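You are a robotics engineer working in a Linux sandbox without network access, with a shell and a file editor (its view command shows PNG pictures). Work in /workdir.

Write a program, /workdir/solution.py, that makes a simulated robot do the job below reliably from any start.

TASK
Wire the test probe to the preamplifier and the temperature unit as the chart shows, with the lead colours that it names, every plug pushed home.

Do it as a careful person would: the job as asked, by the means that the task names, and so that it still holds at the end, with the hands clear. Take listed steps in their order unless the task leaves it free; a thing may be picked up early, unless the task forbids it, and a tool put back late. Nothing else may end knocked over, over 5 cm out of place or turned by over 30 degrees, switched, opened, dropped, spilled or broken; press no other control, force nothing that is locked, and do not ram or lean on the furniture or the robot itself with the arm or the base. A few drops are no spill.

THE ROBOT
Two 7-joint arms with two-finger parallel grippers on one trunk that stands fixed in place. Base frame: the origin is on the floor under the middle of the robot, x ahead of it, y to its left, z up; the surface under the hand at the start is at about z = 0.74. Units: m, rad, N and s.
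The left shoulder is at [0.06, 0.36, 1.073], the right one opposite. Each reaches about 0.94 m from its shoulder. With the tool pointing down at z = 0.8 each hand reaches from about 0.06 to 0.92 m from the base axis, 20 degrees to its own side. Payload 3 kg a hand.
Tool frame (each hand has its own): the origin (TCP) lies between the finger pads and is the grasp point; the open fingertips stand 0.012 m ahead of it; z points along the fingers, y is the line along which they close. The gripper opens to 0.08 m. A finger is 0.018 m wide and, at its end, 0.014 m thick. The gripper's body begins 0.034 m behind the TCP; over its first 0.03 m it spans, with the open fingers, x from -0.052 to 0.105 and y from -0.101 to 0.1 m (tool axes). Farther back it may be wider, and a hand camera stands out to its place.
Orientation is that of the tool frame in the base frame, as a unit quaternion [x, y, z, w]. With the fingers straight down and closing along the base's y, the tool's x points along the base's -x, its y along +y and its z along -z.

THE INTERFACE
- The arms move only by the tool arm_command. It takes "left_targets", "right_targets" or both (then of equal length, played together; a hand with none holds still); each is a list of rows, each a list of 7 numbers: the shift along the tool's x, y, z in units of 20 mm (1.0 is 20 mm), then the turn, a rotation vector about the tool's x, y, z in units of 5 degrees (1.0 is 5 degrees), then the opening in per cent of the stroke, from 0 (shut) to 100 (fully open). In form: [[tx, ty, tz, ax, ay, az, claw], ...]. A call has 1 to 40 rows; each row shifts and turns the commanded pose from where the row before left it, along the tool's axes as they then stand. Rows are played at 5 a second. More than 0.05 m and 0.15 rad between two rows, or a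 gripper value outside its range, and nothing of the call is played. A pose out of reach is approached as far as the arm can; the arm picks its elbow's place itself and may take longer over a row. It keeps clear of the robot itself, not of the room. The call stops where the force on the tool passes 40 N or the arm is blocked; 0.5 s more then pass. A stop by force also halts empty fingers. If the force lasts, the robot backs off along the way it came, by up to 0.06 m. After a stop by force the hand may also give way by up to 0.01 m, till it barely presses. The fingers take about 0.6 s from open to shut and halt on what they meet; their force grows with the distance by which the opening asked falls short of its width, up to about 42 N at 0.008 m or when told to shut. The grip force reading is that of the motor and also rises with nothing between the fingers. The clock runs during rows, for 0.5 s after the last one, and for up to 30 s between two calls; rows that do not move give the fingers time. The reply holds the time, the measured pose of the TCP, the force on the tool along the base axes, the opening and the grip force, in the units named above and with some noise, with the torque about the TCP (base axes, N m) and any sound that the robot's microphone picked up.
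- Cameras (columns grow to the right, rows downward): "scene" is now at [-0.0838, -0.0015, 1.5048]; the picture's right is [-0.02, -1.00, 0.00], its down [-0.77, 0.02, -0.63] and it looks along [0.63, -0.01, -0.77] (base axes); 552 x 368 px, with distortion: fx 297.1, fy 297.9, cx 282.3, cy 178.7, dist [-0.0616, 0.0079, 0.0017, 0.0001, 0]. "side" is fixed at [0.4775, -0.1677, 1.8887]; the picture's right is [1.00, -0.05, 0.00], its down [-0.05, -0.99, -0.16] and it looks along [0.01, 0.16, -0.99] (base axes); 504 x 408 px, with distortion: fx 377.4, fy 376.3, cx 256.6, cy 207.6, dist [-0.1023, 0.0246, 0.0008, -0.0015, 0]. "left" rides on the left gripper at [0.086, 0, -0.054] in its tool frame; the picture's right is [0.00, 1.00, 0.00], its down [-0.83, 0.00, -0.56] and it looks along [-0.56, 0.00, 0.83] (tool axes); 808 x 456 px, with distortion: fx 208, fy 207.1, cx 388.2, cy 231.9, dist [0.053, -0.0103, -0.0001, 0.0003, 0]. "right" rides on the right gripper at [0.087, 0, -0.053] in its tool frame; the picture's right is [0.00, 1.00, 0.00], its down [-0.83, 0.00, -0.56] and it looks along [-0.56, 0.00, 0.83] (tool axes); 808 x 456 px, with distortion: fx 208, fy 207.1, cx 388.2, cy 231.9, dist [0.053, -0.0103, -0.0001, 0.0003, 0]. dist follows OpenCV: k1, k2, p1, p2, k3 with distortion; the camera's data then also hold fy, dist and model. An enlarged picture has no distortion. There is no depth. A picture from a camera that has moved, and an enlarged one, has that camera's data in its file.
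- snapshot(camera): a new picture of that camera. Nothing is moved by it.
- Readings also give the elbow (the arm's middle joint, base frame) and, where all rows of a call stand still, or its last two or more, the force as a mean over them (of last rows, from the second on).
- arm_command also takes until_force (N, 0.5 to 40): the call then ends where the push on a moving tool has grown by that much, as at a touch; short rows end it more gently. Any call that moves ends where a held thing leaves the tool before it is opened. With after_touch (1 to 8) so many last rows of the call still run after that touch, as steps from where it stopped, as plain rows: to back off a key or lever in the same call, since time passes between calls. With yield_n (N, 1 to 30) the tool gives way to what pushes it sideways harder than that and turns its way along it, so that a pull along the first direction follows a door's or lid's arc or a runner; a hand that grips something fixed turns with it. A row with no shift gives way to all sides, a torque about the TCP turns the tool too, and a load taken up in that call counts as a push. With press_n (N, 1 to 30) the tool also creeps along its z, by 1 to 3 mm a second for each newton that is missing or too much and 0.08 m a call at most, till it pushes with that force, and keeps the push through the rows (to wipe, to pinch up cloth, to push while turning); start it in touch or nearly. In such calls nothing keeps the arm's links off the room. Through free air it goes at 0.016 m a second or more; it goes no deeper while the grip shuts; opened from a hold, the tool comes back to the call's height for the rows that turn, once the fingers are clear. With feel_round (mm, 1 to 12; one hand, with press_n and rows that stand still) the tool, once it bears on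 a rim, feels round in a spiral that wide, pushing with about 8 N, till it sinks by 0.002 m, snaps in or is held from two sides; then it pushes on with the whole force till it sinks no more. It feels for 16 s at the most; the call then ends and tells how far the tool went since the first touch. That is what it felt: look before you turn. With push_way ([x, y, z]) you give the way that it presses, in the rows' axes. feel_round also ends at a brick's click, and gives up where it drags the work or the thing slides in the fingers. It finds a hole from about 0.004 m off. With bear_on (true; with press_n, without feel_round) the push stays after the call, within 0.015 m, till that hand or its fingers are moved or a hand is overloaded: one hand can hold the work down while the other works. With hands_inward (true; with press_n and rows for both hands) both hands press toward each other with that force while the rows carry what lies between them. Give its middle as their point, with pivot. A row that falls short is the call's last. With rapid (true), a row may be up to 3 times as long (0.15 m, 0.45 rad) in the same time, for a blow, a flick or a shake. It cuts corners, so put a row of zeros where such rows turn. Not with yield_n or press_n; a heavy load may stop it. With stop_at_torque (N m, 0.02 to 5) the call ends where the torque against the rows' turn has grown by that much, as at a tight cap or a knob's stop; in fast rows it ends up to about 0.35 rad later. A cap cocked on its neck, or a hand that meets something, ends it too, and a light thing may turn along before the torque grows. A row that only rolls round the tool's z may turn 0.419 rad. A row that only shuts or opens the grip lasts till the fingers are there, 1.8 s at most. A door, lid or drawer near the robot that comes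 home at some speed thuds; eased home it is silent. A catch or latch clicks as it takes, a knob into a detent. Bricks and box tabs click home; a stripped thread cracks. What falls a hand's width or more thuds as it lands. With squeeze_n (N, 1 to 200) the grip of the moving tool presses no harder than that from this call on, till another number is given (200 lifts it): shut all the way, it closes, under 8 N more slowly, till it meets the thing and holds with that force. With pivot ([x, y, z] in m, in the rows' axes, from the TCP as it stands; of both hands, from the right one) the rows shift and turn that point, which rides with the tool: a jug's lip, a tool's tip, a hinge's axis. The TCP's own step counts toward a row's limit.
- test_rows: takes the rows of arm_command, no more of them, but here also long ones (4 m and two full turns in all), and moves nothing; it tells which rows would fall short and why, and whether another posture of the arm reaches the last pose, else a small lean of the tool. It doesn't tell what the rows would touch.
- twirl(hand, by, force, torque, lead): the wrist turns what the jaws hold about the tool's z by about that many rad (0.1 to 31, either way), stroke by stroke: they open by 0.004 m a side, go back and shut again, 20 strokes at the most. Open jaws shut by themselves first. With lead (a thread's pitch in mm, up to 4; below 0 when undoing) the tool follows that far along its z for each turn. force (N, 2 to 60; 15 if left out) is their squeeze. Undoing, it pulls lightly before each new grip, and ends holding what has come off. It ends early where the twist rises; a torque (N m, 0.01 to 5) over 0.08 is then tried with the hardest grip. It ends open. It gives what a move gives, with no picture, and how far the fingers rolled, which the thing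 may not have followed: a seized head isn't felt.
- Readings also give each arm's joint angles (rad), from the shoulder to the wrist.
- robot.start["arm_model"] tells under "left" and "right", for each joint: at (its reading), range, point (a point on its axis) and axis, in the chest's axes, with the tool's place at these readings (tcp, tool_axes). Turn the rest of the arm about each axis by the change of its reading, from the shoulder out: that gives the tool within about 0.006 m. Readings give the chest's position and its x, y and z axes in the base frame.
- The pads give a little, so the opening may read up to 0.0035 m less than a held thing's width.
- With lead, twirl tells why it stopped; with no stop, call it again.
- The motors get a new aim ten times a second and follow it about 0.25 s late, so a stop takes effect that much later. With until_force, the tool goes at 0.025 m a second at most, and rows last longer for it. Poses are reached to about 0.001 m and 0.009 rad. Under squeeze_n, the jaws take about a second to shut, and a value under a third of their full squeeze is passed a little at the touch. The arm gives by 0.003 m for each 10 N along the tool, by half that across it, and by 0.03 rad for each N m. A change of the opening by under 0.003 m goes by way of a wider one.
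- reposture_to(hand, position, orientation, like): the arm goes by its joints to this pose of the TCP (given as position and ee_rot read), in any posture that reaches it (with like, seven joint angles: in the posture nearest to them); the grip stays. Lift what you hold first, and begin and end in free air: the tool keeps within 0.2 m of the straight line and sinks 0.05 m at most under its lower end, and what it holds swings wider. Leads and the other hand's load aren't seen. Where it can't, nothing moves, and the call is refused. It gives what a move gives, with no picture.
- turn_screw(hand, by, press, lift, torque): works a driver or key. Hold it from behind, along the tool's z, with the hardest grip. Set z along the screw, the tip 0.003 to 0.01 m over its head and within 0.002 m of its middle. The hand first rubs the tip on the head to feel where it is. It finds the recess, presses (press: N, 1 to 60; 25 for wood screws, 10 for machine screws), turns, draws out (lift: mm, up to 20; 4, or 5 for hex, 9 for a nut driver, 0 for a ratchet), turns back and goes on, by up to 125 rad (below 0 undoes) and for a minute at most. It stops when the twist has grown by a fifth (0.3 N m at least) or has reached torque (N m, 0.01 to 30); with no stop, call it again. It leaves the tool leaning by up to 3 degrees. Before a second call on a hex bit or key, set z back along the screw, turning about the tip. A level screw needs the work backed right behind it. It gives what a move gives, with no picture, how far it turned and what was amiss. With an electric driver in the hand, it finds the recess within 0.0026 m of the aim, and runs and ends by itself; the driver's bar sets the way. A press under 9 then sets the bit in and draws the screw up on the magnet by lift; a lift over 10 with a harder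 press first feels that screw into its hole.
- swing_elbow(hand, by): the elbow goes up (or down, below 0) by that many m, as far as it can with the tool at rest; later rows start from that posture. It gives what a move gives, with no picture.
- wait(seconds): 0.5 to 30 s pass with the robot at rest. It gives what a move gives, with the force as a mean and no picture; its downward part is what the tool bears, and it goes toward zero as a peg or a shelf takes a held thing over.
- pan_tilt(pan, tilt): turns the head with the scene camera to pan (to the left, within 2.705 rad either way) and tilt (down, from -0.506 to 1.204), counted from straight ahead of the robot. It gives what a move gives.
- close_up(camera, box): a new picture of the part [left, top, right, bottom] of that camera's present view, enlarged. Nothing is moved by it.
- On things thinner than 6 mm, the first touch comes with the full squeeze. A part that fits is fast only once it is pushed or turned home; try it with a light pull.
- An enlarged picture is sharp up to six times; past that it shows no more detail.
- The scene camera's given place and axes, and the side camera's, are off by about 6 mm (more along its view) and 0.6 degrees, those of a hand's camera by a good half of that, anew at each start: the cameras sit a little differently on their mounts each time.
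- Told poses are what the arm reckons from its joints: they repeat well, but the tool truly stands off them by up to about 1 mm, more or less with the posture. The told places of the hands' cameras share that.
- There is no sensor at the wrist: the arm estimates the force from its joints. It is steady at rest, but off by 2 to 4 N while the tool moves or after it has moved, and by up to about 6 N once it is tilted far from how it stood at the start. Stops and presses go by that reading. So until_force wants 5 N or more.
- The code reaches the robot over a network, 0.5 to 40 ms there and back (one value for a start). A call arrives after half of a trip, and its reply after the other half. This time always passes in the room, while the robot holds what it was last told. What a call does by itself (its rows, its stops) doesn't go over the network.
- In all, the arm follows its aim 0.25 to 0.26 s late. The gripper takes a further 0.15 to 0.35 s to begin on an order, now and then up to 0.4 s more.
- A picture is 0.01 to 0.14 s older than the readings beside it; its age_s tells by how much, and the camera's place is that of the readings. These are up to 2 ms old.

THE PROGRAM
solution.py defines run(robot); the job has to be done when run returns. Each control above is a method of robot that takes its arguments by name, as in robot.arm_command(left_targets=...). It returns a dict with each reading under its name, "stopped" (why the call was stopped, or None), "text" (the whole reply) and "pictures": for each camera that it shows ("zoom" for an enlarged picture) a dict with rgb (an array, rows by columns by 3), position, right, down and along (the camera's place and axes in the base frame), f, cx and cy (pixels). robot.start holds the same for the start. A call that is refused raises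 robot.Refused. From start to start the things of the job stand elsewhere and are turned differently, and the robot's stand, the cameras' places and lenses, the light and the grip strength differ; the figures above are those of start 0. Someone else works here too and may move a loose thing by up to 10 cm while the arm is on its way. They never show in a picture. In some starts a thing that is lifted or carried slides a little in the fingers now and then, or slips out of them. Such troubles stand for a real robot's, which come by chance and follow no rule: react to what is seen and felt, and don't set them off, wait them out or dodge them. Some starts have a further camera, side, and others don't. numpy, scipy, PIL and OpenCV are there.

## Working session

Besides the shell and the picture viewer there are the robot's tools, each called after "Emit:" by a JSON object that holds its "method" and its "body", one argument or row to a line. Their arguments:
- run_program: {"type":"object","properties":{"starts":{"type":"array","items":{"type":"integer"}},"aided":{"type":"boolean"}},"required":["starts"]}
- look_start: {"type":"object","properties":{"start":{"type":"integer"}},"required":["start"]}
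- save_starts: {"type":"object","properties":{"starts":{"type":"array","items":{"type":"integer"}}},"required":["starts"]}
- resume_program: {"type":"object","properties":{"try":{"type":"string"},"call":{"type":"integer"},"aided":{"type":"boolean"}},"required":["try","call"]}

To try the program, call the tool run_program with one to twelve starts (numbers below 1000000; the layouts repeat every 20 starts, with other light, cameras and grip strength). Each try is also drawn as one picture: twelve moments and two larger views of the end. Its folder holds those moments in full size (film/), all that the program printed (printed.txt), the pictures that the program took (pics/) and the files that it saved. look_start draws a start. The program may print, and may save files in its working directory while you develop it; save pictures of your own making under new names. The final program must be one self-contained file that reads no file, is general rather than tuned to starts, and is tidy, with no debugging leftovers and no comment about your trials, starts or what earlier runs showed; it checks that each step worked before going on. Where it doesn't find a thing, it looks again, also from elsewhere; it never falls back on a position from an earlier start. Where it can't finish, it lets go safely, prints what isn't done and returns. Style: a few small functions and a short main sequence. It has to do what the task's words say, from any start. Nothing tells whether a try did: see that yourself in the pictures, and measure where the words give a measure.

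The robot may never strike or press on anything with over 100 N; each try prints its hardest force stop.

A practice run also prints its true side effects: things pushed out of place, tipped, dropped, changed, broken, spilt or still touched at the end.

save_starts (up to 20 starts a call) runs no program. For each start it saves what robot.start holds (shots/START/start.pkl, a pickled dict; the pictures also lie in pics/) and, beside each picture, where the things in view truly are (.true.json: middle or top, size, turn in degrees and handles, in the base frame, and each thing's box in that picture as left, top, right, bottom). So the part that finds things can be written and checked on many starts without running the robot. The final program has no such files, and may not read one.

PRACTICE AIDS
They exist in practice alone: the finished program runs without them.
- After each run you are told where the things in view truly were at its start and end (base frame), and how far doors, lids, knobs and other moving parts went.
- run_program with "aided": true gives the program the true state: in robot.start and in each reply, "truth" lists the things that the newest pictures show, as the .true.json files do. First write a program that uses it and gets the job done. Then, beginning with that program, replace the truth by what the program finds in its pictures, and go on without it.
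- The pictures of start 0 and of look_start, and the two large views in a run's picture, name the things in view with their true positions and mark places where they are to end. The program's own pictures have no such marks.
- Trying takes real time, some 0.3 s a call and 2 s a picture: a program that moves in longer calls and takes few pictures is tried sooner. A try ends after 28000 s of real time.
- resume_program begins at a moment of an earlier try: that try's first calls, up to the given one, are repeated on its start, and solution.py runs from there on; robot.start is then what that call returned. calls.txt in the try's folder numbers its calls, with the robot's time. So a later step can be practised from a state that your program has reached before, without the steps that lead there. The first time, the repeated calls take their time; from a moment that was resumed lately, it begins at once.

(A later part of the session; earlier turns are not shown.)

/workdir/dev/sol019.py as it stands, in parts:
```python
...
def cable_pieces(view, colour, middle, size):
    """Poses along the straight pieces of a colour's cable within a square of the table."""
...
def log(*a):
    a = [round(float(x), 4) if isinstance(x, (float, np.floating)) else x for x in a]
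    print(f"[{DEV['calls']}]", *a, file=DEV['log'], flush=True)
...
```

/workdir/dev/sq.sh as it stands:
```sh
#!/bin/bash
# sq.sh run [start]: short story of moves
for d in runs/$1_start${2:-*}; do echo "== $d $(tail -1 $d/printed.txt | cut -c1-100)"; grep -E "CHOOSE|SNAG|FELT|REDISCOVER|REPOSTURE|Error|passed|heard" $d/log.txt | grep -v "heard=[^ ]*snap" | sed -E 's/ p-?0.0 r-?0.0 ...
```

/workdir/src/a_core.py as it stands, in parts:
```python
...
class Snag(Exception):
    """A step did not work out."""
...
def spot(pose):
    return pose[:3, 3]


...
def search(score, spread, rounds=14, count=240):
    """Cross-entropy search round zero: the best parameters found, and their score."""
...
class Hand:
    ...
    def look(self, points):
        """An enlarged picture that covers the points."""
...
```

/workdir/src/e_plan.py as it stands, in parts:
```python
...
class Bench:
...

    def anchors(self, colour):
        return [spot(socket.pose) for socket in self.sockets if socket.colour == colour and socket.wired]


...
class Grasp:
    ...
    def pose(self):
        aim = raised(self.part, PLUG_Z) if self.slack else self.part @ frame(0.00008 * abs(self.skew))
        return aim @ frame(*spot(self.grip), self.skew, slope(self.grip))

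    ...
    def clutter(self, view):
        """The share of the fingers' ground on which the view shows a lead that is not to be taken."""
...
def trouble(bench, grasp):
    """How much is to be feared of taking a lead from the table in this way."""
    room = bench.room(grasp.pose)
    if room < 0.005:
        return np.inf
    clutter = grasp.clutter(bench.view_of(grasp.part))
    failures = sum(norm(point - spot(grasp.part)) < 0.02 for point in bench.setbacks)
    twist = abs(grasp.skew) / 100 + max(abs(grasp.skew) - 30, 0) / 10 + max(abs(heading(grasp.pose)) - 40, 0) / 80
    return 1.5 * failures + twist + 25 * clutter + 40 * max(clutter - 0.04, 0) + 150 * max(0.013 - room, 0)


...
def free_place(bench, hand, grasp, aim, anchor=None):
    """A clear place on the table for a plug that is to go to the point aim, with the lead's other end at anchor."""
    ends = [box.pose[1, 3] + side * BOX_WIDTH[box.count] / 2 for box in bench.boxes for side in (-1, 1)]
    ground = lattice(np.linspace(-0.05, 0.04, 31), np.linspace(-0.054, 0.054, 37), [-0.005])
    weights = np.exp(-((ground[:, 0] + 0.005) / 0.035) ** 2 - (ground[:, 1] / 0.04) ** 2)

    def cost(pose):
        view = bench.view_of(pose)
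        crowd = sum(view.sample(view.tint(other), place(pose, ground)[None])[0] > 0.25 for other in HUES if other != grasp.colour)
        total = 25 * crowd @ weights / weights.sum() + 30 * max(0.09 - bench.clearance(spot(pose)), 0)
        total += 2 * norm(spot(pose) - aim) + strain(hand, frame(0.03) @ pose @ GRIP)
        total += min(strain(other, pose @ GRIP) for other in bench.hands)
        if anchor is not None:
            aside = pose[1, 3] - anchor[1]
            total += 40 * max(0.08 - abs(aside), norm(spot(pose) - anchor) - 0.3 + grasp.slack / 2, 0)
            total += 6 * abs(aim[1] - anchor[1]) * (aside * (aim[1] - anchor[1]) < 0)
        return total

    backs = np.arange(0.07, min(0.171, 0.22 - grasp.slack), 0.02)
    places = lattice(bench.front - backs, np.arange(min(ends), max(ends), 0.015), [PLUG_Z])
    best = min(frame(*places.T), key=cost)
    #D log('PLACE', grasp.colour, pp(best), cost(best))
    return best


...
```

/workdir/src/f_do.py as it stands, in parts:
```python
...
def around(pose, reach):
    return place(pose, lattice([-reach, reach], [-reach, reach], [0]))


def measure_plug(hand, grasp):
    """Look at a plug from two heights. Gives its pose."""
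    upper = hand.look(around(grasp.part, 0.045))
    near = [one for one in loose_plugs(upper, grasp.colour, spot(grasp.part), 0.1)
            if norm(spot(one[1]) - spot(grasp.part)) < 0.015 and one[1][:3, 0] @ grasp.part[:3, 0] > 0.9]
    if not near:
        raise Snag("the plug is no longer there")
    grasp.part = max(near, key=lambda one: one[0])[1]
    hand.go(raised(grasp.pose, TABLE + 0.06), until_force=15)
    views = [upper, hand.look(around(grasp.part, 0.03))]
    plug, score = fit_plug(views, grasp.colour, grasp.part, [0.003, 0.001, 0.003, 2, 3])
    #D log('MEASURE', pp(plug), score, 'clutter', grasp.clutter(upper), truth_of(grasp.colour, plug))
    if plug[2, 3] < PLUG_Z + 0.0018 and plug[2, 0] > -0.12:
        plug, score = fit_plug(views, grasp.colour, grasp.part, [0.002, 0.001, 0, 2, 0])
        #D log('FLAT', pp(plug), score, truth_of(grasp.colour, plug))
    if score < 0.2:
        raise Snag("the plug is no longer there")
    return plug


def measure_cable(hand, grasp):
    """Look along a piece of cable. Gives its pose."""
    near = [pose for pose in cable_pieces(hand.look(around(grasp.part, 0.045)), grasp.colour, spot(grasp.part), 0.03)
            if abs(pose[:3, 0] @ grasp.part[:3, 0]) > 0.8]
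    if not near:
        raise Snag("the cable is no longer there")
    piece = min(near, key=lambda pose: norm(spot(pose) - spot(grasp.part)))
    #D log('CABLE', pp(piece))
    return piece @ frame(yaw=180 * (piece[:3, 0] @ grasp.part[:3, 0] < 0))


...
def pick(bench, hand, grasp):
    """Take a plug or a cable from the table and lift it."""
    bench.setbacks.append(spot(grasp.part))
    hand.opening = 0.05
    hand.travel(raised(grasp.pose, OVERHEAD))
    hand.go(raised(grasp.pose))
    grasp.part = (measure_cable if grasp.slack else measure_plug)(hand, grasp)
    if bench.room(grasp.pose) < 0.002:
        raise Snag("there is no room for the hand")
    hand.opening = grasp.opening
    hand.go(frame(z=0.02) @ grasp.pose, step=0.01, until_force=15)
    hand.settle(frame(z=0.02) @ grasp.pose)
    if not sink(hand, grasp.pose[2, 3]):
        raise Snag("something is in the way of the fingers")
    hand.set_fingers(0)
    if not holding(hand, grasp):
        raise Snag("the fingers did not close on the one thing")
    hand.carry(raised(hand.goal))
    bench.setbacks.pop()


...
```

View /workdir/v/m.jpg

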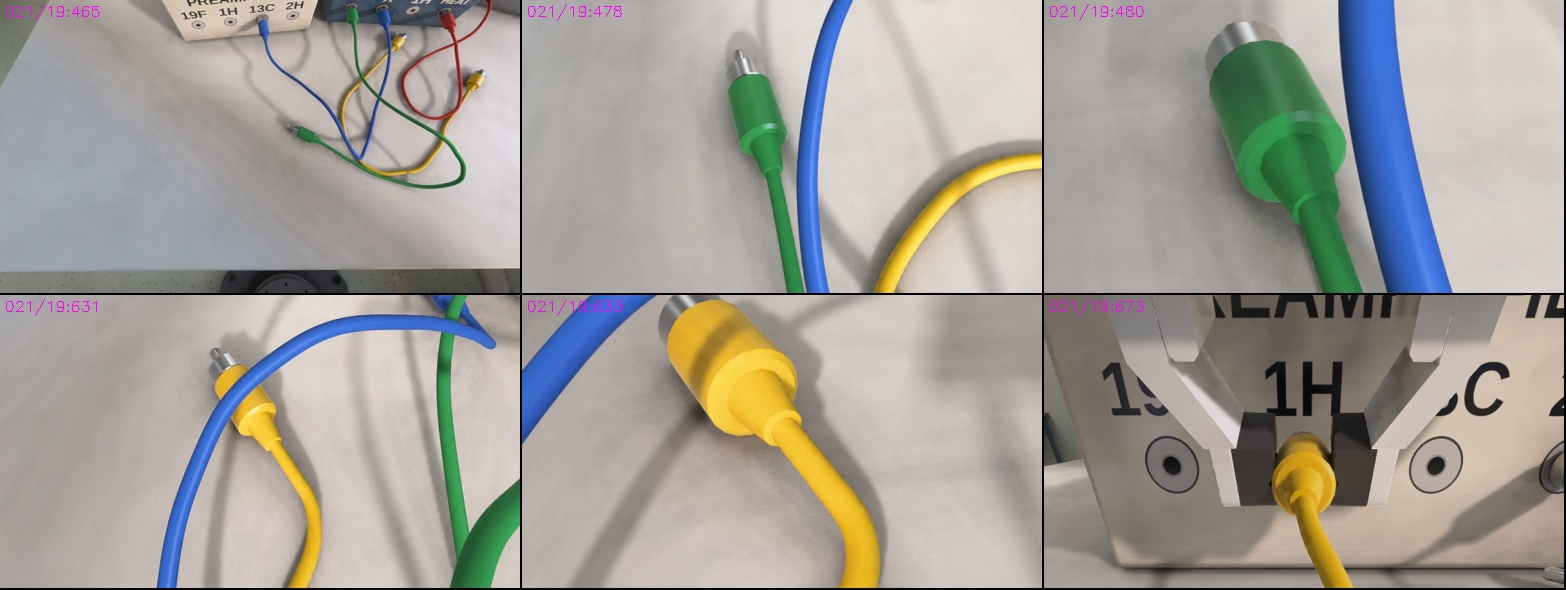

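```bash
cd /workdir; python3 - <<'E'
import re,glob
n=0
for d in sorted(glob.glob('runs/01[569]_*')+glob.glob('runs/021_*')):
    cur=None
    for l in open(d+'/log.txt'):
        if 'CHOOSE' in l:
            if cur and cur[1]>0.005: print(*cur)
            cur=None; pc=re.search(r'clutter (\S+)',l).group(1)
        if 'MEASURE' in l: cur=[d[5:],float(re.search(r'clutter (\S+)',l).group(1)),'plan',pc,l.split()[0]]; n+=1
        if cur and ('SNAG' in l or 'heard=pop' in l): cur.append(l[l.index('SNAG'):][5:40].strip() if 'SNAG' in l else 'POP')
print(n)
E
```

```text
015_start1 0.037 plan 0.034 [409]
015_start2 0.0864 plan 0.0833 [322] the left arm did not arrive (stoppe
016_start10 0.0278 plan 0.0247 [146] the right arm did not arrive (stopp
016_start10 0.0309 plan 0.0185 [185] the plug did not go in
016_start10 0.0154 plan 0.0031 [859]
016_start6 0.0062 plan 0.0 [609] POP something is in the way of the fing
016_start6 0.0617 plan 0.0525 [809] something is in the way of the fing
016_start7 0.0556 plan 0.0062 [334] something is in the way of the fing
016_start7 0.0926 plan 0.037 [471] the right arm did not arrive (stopp
016_start7 0.0864 plan 0.0864 [711]
021_start19 0.1142 plan 0.0 [480] POP
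021_start19 0.1142 plan 0.0 [633] the fingers did not close on the on
021_start19 0.179 plan 0.0 [662] the plug did not go in
193
```

```bash
cd /workdir; python3 - <<'E'
from dev.sub import sub
sub('src/e_plan.py', [
('''    def anchors(self''','''    def failures(self, grasp):
        return sum(norm(point - spot(grasp.part)) < 0.02 for point in self.setbacks)

    def anchors(self'''),
('''    failures = sum(norm(point - spot(grasp.part)) < 0.02 for point in bench.setbacks)
''',''),
('''    return 1.5 * failures + twist''','''    return 2 * bench.failures(grasp) + twist'''),
('''np.linspace(-0.054, 0.054, 37), [-0.005])''','''np.linspace(-0.054, 0.054, 37), [-0.005, 0.03])'''),
])
sub('src/f_do.py', [
('''def measure_plug(hand, grasp):
    """Look at a plug from two heights. Gives its pose."""
    upper = hand.look(around(grasp.part, 0.045))
''','''def measure_plug(hand, grasp, upper):
    """The pose of a plug, from a view of it and a second one from lower down."""
'''),
('''def measure_cable(hand, grasp):
    """Look along a piece of cable. Gives its pose."""
    near = [pose for pose in cable_pieces(hand.look(around(grasp.part, 0.045)), grasp.colour, spot(grasp.part), 0.03)
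''','''def measure_cable(grasp, view):
    """The pose of a piece of cable, from a view along it."""
    near = [pose for pose in cable_pieces(view, grasp.colour, spot(grasp.part), 0.03)
'''),
('''    grasp.part = (measure_cable if grasp.slack else measure_plug)(hand, grasp)
''','''    view = hand.look(around(grasp.part, 0.045))
    #D log('CLUTTER', grasp.clutter(view))
    if grasp.clutter(view) > 0.045 * bench.failures(grasp):
        raise Snag("another lead is in the way of the fingers")
    grasp.part = measure_cable(grasp, view) if grasp.slack else measure_plug(hand, grasp, view)
'''),
])
E
python3 dev/build.py
```

```text
1252 lines
```

Emit:
{"method": "run_program", "body": {
  "starts": [35,36,37,38,20,21,22,23],
  "aided": true
}}

```text
start 35: the program ran to its end; ended at 2344 s after 1356 calls; force stops 9, the hardest at 40 N; side effects: none; picture: runs/022_start35/film.png
truly, at the start (base frame, m): blue lead middle [0.311, 0.163, 0.743]; blue plug middle [0.452, 0.199, 0.748], turned -102.0 degrees; blue plug middle [0.424, 0.071, 0.748], turned -102.0 degrees; red lead middle [0.366, -0.012, 0.743]; red plug middle [0.497, 0.051, 0.748], turned -91.0 degrees; red plug middle [0.495, -0.081, 0.748], turned -91.0 degrees; yellow lead middle [0.344, -0.228, 0.743]; yellow plug middle [0.468, -0.151, 0.748], turned -85.0 degrees; yellow plug middle [0.479, -0.283, 0.748], turned -85.0 degrees; green lead middle [0.318, -0.478, 0.743]; green plug middle [0.391, -0.352, 0.748], turned -57.0 degrees; green plug middle [0.463, -0.463, 0.748], turned -57.0 degrees; temperature unit middle [0.673, -0.383, 0.793], turned -125.0 degrees; wiring chart middle [0.834, 0.152, 0.903], turned -90.0 degrees; preamplifier middle [0.64, 0.104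, 0.793], turned -92.0 degrees; test probe middle [0.643, -0.141, 0.88], turned -86.0 degrees
truly, at the end (base frame, m): blue lead middle [0.432, -0.012, 0.77]; blue plug middle [0.557, -0.122, 0.785], turned -86.0 degrees; blue plug middle [0.549, 0.081, 0.785], turned 88.0 degrees; red lead middle [0.407, -0.282, 0.768]; red plug middle [0.498, -0.332, 0.748], turned 81.0 degrees; red plug middle [0.565, -0.222, 0.785], turned -86.0 degrees; yellow lead middle [0.452, -0.018, 0.76]; yellow plug middle [0.561, -0.172, 0.785], turned -86.0 degrees; yellow plug middle [0.55, 0.131, 0.785], turned 89.0 degrees; green lead middle [0.424, -0.027, 0.76]; green plug middle [0.547, 0.031, 0.785], turned -91.0 degrees; green plug middle [0.554, -0.072, 0.785], turned -86.0 degrees; temperature unit middle [0.673, -0.383, 0.793], turned -125.0 degrees
Not done: these leads are not wired: red

start 36: the program ran to its end; ended at 819 s after 485 calls; force stops 0; side effects: none; picture: runs/022_start36/film.png
truly, at the start (base frame, m): blue lead middle [0.507, 0.13, 0.743]; blue plug middle [0.607, 0.236, 0.748], turned -70.0 degrees; blue plug middle [0.652, 0.112, 0.748], turned -70.0 degrees; red lead middle [0.495, -0.024, 0.744]; red plug middle [0.632, 0.022, 0.748], turned -98.0 degrees; red plug middle [0.614, -0.108, 0.748], turned -101.0 degrees; yellow lead middle [0.492, -0.109, 0.743]; yellow plug middle [0.631, -0.063, 0.748], turned -99.0 degrees; yellow plug middle [0.61, -0.194, 0.748], turned -99.0 degrees; green lead middle [0.49, -0.466, 0.743]; green plug middle [0.564, -0.341, 0.748], turned -58.0 degrees; green plug middle [0.635, -0.452, 0.748], turned -58.0 degrees; temperature unit middle [0.794, -0.353, 0.793], turned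 -87.0 degrees
truly, at the end (base frame, m): blue lead middle [0.582, -0.007, 0.76]; blue plug middle [0.697, 0.095, 0.785], turned -88.0 degrees; blue plug middle [0.713, -0.102, 0.785], turned -92.0 degrees; red lead middle [0.579, -0.259, 0.76]; red plug middle [0.71, -0.203, 0.785], turned -92.0 degrees; red plug middle [0.702, -0.323, 0.785], turned -87.0 degrees; yellow lead middle [0.597, 0.0, 0.762]; yellow plug middle [0.711, -0.152, 0.785], turned -92.0 degrees; yellow plug middle [0.695, 0.145, 0.785], turned 92.0 degrees; green lead middle [0.58, -0.008, 0.779]; green plug middle [0.714, -0.053, 0.785], turned -92.0 degrees; green plug middle [0.698, 0.045, 0.785], turned 92.0 degrees
wired 8 moves 0 snags

start 37: the program ran to its end; ended at 857 s after 515 calls; force stops 0; side effects: none; picture: runs/022_start37/film.png
truly, at the start (base frame, m): blue lead middle [0.372, 0.27, 0.743]; blue plug middle [0.502, 0.335, 0.748], turned -90.0 degrees; blue plug middle [0.502, 0.204, 0.748], turned -90.0 degrees; red lead middle [0.403, -0.012, 0.743]; red plug middle [0.486, 0.111, 0.748], turned -53.0 degrees; red plug middle [0.542, 0.004, 0.748], turned -59.0 degrees; yellow lead middle [0.397, -0.071, 0.746]; yellow plug middle [0.538, -0.064, 0.748], turned -112.0 degrees; yellow plug middle [0.497, -0.178, 0.748], turned -117.0 degrees; green lead middle [0.385, -0.21, 0.743]; green plug middle [0.503, -0.13, 0.748], turned -87.0 degrees; green plug middle [0.524, -0.262, 0.748], turned -85.0 degrees; preamplifier middle [0.691, 0.215, 0.793], turned -90.0 degrees; test probe middle [0.706, -0.03, 0.88], turned -92.0 degrees; temperature unit middle [0.698, -0.257, 0.793], turned -92.0 degrees; wiring chart middle [0.894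, 0.237, 0.903], turned -91.0 degrees
truly, at the end (base frame, m): blue lead middle [0.488, 0.089, 0.759]; blue plug middle [0.601, 0.189, 0.785], turned -89.0 degrees; blue plug middle [0.622, -0.002, 0.785], turned -92.0 degrees; red lead middle [0.487, -0.15, 0.759]; red plug middle [0.618, -0.102, 0.785], turned -92.0 degrees; red plug middle [0.609, -0.218, 0.784], turned -93.0 degrees; yellow lead middle [0.502, 0.09, 0.758]; yellow plug middle [0.601, 0.239, 0.785], turned -89.0 degrees; yellow plug middle [0.62, -0.052, 0.785], turned -93.0 degrees; green lead middle [0.486, 0.097, 0.777]; green plug middle [0.624, 0.048, 0.785], turned 88.0 degrees; green plug middle [0.601, 0.14, 0.785], turned -90.0 degrees; temperature unit middle [0.698, -0.257, 0.793], turned -92.0 degrees
wired 9 moves 0 snags

start 38: the program ran to its end; ended at 805 s after 481 calls; force stops 0; side effects: none; picture: runs/022_start38/film.png
truly, at the start (base frame, m): blue lead middle [0.358, 0.134, 0.743]; blue plug middle [0.469, 0.228, 0.748], turned -77.0 degrees; blue plug middle [0.499, 0.1, 0.748], turned -77.0 degrees; red lead middle [0.347, -0.106, 0.743]; red plug middle [0.476, -0.039, 0.748], turned -89.0 degrees; red plug middle [0.477, -0.171, 0.748], turned -89.0 degrees; yellow lead middle [0.39, -0.175, 0.744]; yellow plug middle [0.527, -0.124, 0.748], turned -98.0 degrees; yellow plug middle [0.51, -0.256, 0.748], turned -97.0 degrees; green lead middle [0.33, -0.358, 0.742]; green plug middle [0.438, -0.261, 0.748], turned -75.0 degrees; green plug middle [0.472, -0.387, 0.748], turned -75.0 degrees; preamplifier middle [0.689, 0.136, 0.793], turned -86.0 degrees; test probe middle [0.693, -0.125, 0.88], turned -82.0 degrees; wiring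 chart middle [0.897, 0.141, 0.903], turned -91.0 degrees; temperature unit middle [0.73, -0.383, 0.793], turned -114.0 degrees
truly, at the end (base frame, m): blue lead middle [0.483, -0.014, 0.759]; blue plug middle [0.601, 0.104, 0.785], turned -85.0 degrees; blue plug middle [0.605, -0.113, 0.785], turned -82.0 degrees; red lead middle [0.517, -0.267, 0.759]; red plug middle [0.62, -0.212, 0.785], turned -82.0 degrees; red plug middle [0.662, -0.314, 0.785], turned -113.0 degrees; yellow lead middle [0.504, -0.012, 0.758]; yellow plug middle [0.597, 0.154, 0.785], turned -84.0 degrees; yellow plug middle [0.613, -0.162, 0.785], turned -82.0 degrees; green lead middle [0.475, -0.014, 0.761]; green plug middle [0.605, 0.054, 0.785], turned -85.0 degrees; green plug middle [0.598, -0.063, 0.785], turned -81.0 degrees; temperature unit middle [0.73, -0.383, 0.793], turned -114.0 degrees
wired 8 moves 0 snags

start 20: the program ran to its end; ended at 903 s after 572 calls; force stops 0; side effects: none; picture: runs/022_start20/film.png
truly, at the start (base frame, m): blue lead middle [0.381, 0.193, 0.743]; blue plug middle [0.485, 0.294, 0.748], turned -73.0 degrees; blue plug middle [0.525, 0.169, 0.748], turned -73.0 degrees; red lead middle [0.399, 0.036, 0.743]; red plug middle [0.539, 0.076, 0.748], turned -101.0 degrees; red plug middle [0.513, -0.054, 0.748], turned -102.0 degrees; yellow lead middle [0.363, -0.054, 0.744]; yellow plug middle [0.497, -0.01, 0.748], turned -100.0 degrees; yellow plug middle [0.484, -0.141, 0.748], turned -99.0 degrees; green lead middle [0.413, -0.199, 0.743]; green plug middle [0.562, -0.177, 0.748], turned -113.0 degrees; green plug middle [0.511, -0.298, 0.748], turned -113.0 degrees; temperature unit middle [0.724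, -0.322, 0.793], turned -105.0 degrees; preamplifier middle [0.699, 0.181, 0.793], turned -82.0 degrees; test probe middle [0.707, -0.088, 0.88], turned -85.0 degrees; wiring chart middle [0.899, 0.19, 0.903], turned -90.0 degrees
truly, at the end (base frame, m): blue lead middle [0.497, 0.024, 0.759]; blue plug middle [0.613, 0.144, 0.785], turned -82.0 degrees; blue plug middle [0.62, -0.07, 0.785], turned -85.0 degrees; red lead middle [0.512, -0.206, 0.76]; red plug middle [0.629, -0.17, 0.785], turned -85.0 degrees; red plug middle [0.646, -0.265, 0.785], turned -104.0 degrees; yellow lead middle [0.512, 0.026, 0.758]; yellow plug middle [0.606, 0.193, 0.785], turned -82.0 degrees; yellow plug middle [0.625, -0.12, 0.785], turned -85.0 degrees; green lead middle [0.511, 0.003, 0.766]; green plug middle [0.615, -0.02, 0.784], turned -86.0 degrees; green plug middle [0.62, 0.094, 0.785], turned 104.0 degrees; temperature unit middle [0.724, -0.322, 0.793], turned -105.0 degrees
wired 10 moves 1 snags

start 21: the program ran to its end; ended at 1267 s after 768 calls; force stops 2, the hardest at 40 N; side effects: none; picture: runs/022_start21/film.png
truly, at the start (base frame, m): blue lead middle [0.326, 0.208, 0.744]; blue plug middle [0.454, 0.279, 0.748], turned -88.0 degrees; blue plug middle [0.458, 0.148, 0.748], turned -88.0 degrees; red lead middle [0.371, 0.117, 0.743]; red plug middle [0.501, 0.183, 0.748], turned -90.0 degrees; red plug middle [0.501, 0.051, 0.748], turned -90.0 degrees; yellow lead middle [0.412, -0.161, 0.744]; yellow plug middle [0.476, -0.028, 0.748], turned -54.0 degrees; yellow plug middle [0.554, -0.136, 0.748], turned -54.0 degrees; green lead middle [0.409, -0.252, 0.743]; green plug middle [0.537, -0.183, 0.748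], turned -88.0 degrees; green plug middle [0.541, -0.315, 0.748], turned -89.0 degrees; temperature unit middle [0.693, -0.233, 0.793], turned -104.0 degrees; preamplifier middle [0.707, 0.287, 0.793], turned -89.0 degrees; test probe middle [0.705, 0.015, 0.88], turned -90.0 degrees; wiring chart middle [0.896, 0.305, 0.903], turned -90.0 degrees
truly, at the end (base frame, m): blue lead middle [0.499, 0.143, 0.767]; blue plug middle [0.621, 0.039, 0.784], turned 92.0 degrees; blue plug middle [0.617, 0.259, 0.785], turned -89.0 degrees; red lead middle [0.491, -0.106, 0.76]; red plug middle [0.623, -0.062, 0.785], turned -89.0 degrees; red plug middle [0.612, -0.178, 0.785], turned -103.0 degrees; yellow lead middle [0.569, 0.138, 0.781]; yellow plug middle [0.616, 0.309, 0.785], turned 94.0 degrees; yellow plug middle [0.622, -0.012, 0.785], turned 93.0 degrees; green lead middle [0.492, 0.143, 0.773]; green plug middle [0.621, 0.088, 0.785], turned 91.0 degrees; green plug middle [0.618, 0.209, 0.785], turned -89.0 degrees; preamplifier middle [0.707, 0.287, 0.793], turned -89.0 degrees
wired 15 moves 5 snags

start 22: the program ran to its end; ended at 1035 s after 606 calls; force stops 0; side effects: none; picture: runs/022_start22/film.png
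truly, at the start (base frame, m): blue lead middle [0.311, 0.259, 0.743]; blue plug middle [0.447, 0.31, 0.748], turned -96.0 degrees; blue plug middle [0.433, 0.18, 0.748], turned -96.0 degrees; red lead middle [0.384, 0.001, 0.744]; red plug middle [0.526, 0.049, 0.748], turned -97.0 degrees; red plug middle [0.497, -0.087, 0.748], turned -99.0 degrees; yellow lead middle [0.378, -0.137, 0.743]; yellow plug middle [0.48, -0.031, 0.748], turned -72.0 degrees; yellow plug middle [0.522, -0.161, 0.748], turned -72.0 degrees; green lead middle [0.32, -0.238, 0.744]; green plug middle [0.463, -0.218, 0.748], turned -109.0 degrees; green plug middle [0.421, -0.343, 0.748], turned -109.0 degrees; wiring chart middle [0.847, 0.207, 0.903], turned -91.0 degrees; preamplifier middle [0.643, 0.243, 0.793], turned -81.0 degrees; test probe middle [0.664, -0.012, 0.88], turned -91.0 degrees; temperature unit middle [0.668, -0.256, 0.793], turned -98.0 degrees
truly, at the end (base frame, m): blue lead middle [0.446, 0.094, 0.761]; blue plug middle [0.558, 0.204, 0.785], turned -81.0 degrees; blue plug middle [0.579, 0.015, 0.785], turned -91.0 degrees; red lead middle [0.454, -0.138, 0.759]; red plug middle [0.577, -0.085, 0.785], turned -92.0 degrees; red plug middle [0.583, -0.21, 0.785], turned -97.0 degrees; yellow lead middle [0.454, 0.1, 0.759]; yellow plug middle [0.55, 0.253, 0.785], turned -80.0 degrees; yellow plug middle [0.578, -0.035, 0.785], turned -92.0 degrees; green lead middle [0.447, 0.093, 0.765]; green plug middle [0.58, 0.065, 0.786], turned 88.0 degrees; green plug middle [0.566, 0.154, 0.785], turned 99.0 degrees; preamplifier middle [0.643, 0.243, 0.793], turned -81.0 degrees; temperature unit middle [0.668, -0.256, 0.793], turned -98.0 degrees
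wired 11 moves 1 snags

start 23: the program ran to its end; ended at 2138 s after 1276 calls; force stops 0; side effects: none; picture: runs/022_start23/film.png
truly, at the start (base frame, m): blue lead middle [0.341, 0.323, 0.743]; blue plug middle [0.436, 0.433, 0.748], turned -68.0 degrees; blue plug middle [0.486, 0.311, 0.748], turned -68.0 degrees; red lead middle [0.301, 0.009, 0.743]; red plug middle [0.406, 0.112, 0.748], turned -73.0 degrees; red plug middle [0.443, -0.014, 0.748], turned -75.0 degrees; yellow lead middle [0.401, -0.001, 0.744]; yellow plug middle [0.517, 0.086, 0.748], turned -81.0 degrees; yellow plug middle [0.54, -0.044, 0.748], turned -80.0 degrees; green lead middle [0.324, -0.237, 0.743]; green plug middle [0.412, -0.121, 0.748], turned -64.0 degrees; green plug middle [0.47, -0.24, 0.748], turned -64.0 degrees; preamplifier middle [0.651, 0.335, 0.793], turned -88.0 degrees; temperature unit middle [0.658, -0.146, 0.793], turned -89.0 degrees; test probe middle [0.658, 0.083, 0.88], turned -89.0 degrees; wiring chart middle [0.846, 0.325, 0.903], turned -90.0 degrees
truly, at the end (base frame, m): blue lead middle [0.449, 0.188, 0.754]; blue plug middle [0.572, 0.107, 0.784], turned 92.0 degrees; blue plug middle [0.562, 0.307, 0.784], turned -89.0 degrees; red lead middle [0.444, -0.053, 0.758]; red plug middle [0.574, 0.006, 0.784], turned -89.0 degrees; red plug middle [0.567, -0.113, 0.784], turned -89.0 degrees; yellow lead middle [0.461, 0.199, 0.76]; yellow plug middle [0.56, 0.357, 0.785], turned -87.0 degrees; yellow plug middle [0.573, 0.057, 0.785], turned -90.0 degrees; green lead middle [0.394, 0.24, 0.759]; green plug middle [0.429, 0.165, 0.75], turned 74.0 degrees; green plug middle [0.563, 0.257, 0.784], turned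 -87.0 degrees; preamplifier middle [0.651, 0.335, 0.793], turned -88.0 degrees
Not done: these leads are not wired: green
```

```bash
cd /workdir; ls; wc -l src/*.py; dev/sq.sh 022 35 | grep -v REPO | head -150
```

```text
dev
pics
runs
shots
solution.py
src
start0
v
  288 src/a_core.py
  196 src/b_boxes.py
   91 src/c_chart.py
  103 src/d_plugs.py
  257 src/e_plan.py
  262 src/f_do.py
 1197 total
== runs/022_start35 Not done: these leads are not wired: red
[58] CHOOSE -0.183 right plug red (0.495 -0.082 y-1.2) (0.578 -0.220)
[113] CHOOSE -7.056 right cable0.065 red (0.423 -0.318 0.742 y-14.5) clutter 0.003 None
[143] CHOOSE -7.569 right LONG red (0.502 -0.347 y-4.6) skew 30 (0.633 -0.310)
[159]    t=264.1 r (0.589 -0.285 0.796 y-54.4 p21.2 r44.0) w=0.015 stopped in row 9 (right hand): the force on the tool passed its
[166] SNAG the right arm did not arrive (stopped in row 9 (right hand): the force on the tool passed its limit at 40 N (the readin
[180] CHOOSE -6.825 right LONG red (0.495 -0.347 y-8.9) skew -30 (0.633 -0.311)
[196]    t=329.3 r (0.587 -0.286 0.794 y-53.8 p21.2 r44.1) w=0.015 stopped in row 9 (right hand): the force on the tool passed its
[203] SNAG the right arm did not arrive (stopped in row 9 (right hand): the force on the tool passed its limit at 40 N (the readin
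[217] CHOOSE -6.583 right LONG red (0.495 -0.349 y-9.3) skew -30 (0.633 -0.311)
[240] SNAG the right arm did not arrive (stopped in row 9 (right hand): force
[254] CHOOSE -6.364 right LONG red (0.497 -0.359 y-15.7) skew -30 (0.633 -0.311)
[277] SNAG the right arm did not arrive (stopped in row 9 (right hand): force
[291] CHOOSE -4.792 right LONG red (0.497 -0.345 y-7.9) skew 30 (0.633 -0.311)
[314] SNAG the right arm did not arrive (stopped in row 9 (right hand): force
[328] CHOOSE -4.136 right LONG red (0.494 -0.347 y-6.6) skew 30 (0.633 -0.311)
[344]    t=590.7 r (0.588 -0.285 0.797 y-54.0 p21.3 r42.8) w=0.015 stopped in row 9 (right hand): the force on the tool passed its
[351] SNAG the right arm did not arrive (stopped in row 9 (right hand): the force on the tool passed its limit at 40 N (the readin
[365] CHOOSE -4.225 right LONG red (0.498 -0.347 y-7.7) skew -30 (0.633 -0.311)
[381]    t=653.8 r (0.587 -0.285 0.793 y-54.1 p20.9 r43.5) w=0.015 stopped in row 9 (right hand): the force on the tool passed its
[388] SNAG the right arm did not arrive (stopped in row 9 (right hand): the force on the tool passed its limit at 40 N (the readin
[402] CHOOSE -2.957 right LONG red (0.492 -0.346 y-6.2) skew 45 (0.633 -0.311)
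[425] SNAG the right arm did not arrive (stopped in row 9 (right hand): force
[439] CHOOSE -2.806 right LONG red (0.494 -0.345 y-4.7) skew 30 (0.633 -0.311)
[455]    t=780.6 r (0.588 -0.284 0.796 y-54.7 p21.2 r43.1) w=0.015 stopped in row 9 (right hand): the force on the tool passed its
[462] SNAG the right arm did not arrive (stopped in row 9 (right hand): the force on the tool passed its limit at 40 N (the readin
[476] CHOOSE -2.536 right LONG red (0.497 -0.346 y-5.6) skew 30 (0.633 -0.311)
[500] SNAG there is no room for the hand
[514] CHOOSE -1.783 right LONG red (0.496 -0.346 y-6.5) skew 30 (0.633 -0.311)
[538] SNAG there is no room for the hand
[552] CHOOSE -1.080 right LONG red (0.495 -0.345 y-8.8) skew 30 (0.632 -0.310)
[576] SNAG there is no room for the hand
[590] CHOOSE -0.551 right LONG red (0.491 -0.345 y-4.7) skew 45 (0.633 -0.311)
[606]    t=1033.7 r (0.585 -0.285 0.792 y-54.4 p20.8 r43.9) w=0.015 stopped in row 9 (right hand): the force on the tool passed it
[613] SNAG the right arm did not arrive (stopped in row 9 (right hand): the force on the tool passed its limit at 40 N (the readin
[627] CHOOSE -0.132 right LONG red (0.494 -0.346 y-6.5) skew 45 (0.633 -0.311)
[643]    t=1100.1 r (0.585 -0.286 0.792 y-54.2 p21.1 r43.6) w=0.015 stopped in row 9 (right hand): the force on the tool passed it
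[650] SNAG the right arm did not arrive (stopped in row 9 (right hand): the force on the tool passed its limit at 40 N (the readin
[666] CHOOSE 0.068 right plug yellow (0.464 -0.146 y7.0) (0.576 -0.171)
[720] CHOOSE -9.004 left plug yellow (0.450 -0.014 y34.2) (0.567 0.130)
[769] CHOOSE -0.090 right LONG red (0.497 -0.346 y-6.7) skew -30 (0.632 -0.311)
[785]    t=1351.1 r (0.587 -0.286 0.793 y-54.1 p21.3 r43.6) w=0.015 stopped in row 9 (right hand): the force on the tool passed it
[792] SNAG the right arm did not arrive (stopped in row 9 (right hand): the force on the tool passed its limit at 40 N (the readin
[806] CHOOSE 0.283 right plug green (0.462 -0.464 y33.4) (0.568 -0.071)
[861] CHOOSE -9.007 left plug green (0.468 -0.008 y-15.2) (0.563 0.030)
[911] CHOOSE 0.319 right plug blue (0.453 0.198 y-12.5) (0.571 -0.120)
[967] CHOOSE -8.891 left plug blue (0.402 0.114 y55.8) skew -15 (0.565 0.080)
[1019] CHOOSE 0.643 right LONG red (0.498 -0.333 y-8.5) skew 30 (0.632 -0.311)
[1043] SNAG there is no room for the hand
[1057] CHOOSE 0.697 right LONG red (0.498 -0.335 y-23.7) skew -30 (0.632 -0.311)
[1081] SNAG there is no room for the hand
[1095] CHOOSE 0.800 right LONG red (0.490 -0.345 y-62.9) (0.633 -0.311)
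[1119] SNAG there is no room for the hand
[1133] CHOOSE 1.362 right LONG red (0.486 -0.337 y-59.0) skew -15 (0.633 -0.311)
[1157] SNAG there is no room for the hand
[1171] CHOOSE 5.433 right RESTART red (0.564 -0.221) (0.579 -0.220 0.785 y4.2)
[1178]    t=2018.1 r (0.530 -0.222 0.794 y4.2 p23.1 r0.1) w=0.014  heard=pop
[1197] FELT  of: [4.538, -2.793]
heard: snap
[1219] CHOOSE 3.822 right LONG red (0.488 -0.315 y-38.4) skew 30 (0.633 -0.311)
[1242] SNAG the right arm did not arrive (stopped in row 9 (right hand): force
[1256] CHOOSE 4.268 right LONG red (0.495 -0.331 y-14.8) skew 30 (0.633 -0.311)
[1280] SNAG there is no room for the hand
[1294] CHOOSE 4.594 right LONG red (0.496 -0.334 y-12.6) skew 30 (0.632 -0.311)
[1317] SNAG the right arm did not arrive (stopped in row 9 (right hand): force
[1331] CHOOSE 4.845 right LONG red (0.499 -0.336 y-13.5) skew 30 (0.633 -0.311)
[1347]    t=2323.1 r (0.588 -0.285 0.793 y-54.4 p20.9 r43.5) w=0.015 stopped in row 9 (right hand): the force on the tool passed i
[1354] SNAG the right arm did not arrive (stopped in row 9 (right hand): the force on the tool passed its limit at 40 N (the readi
```

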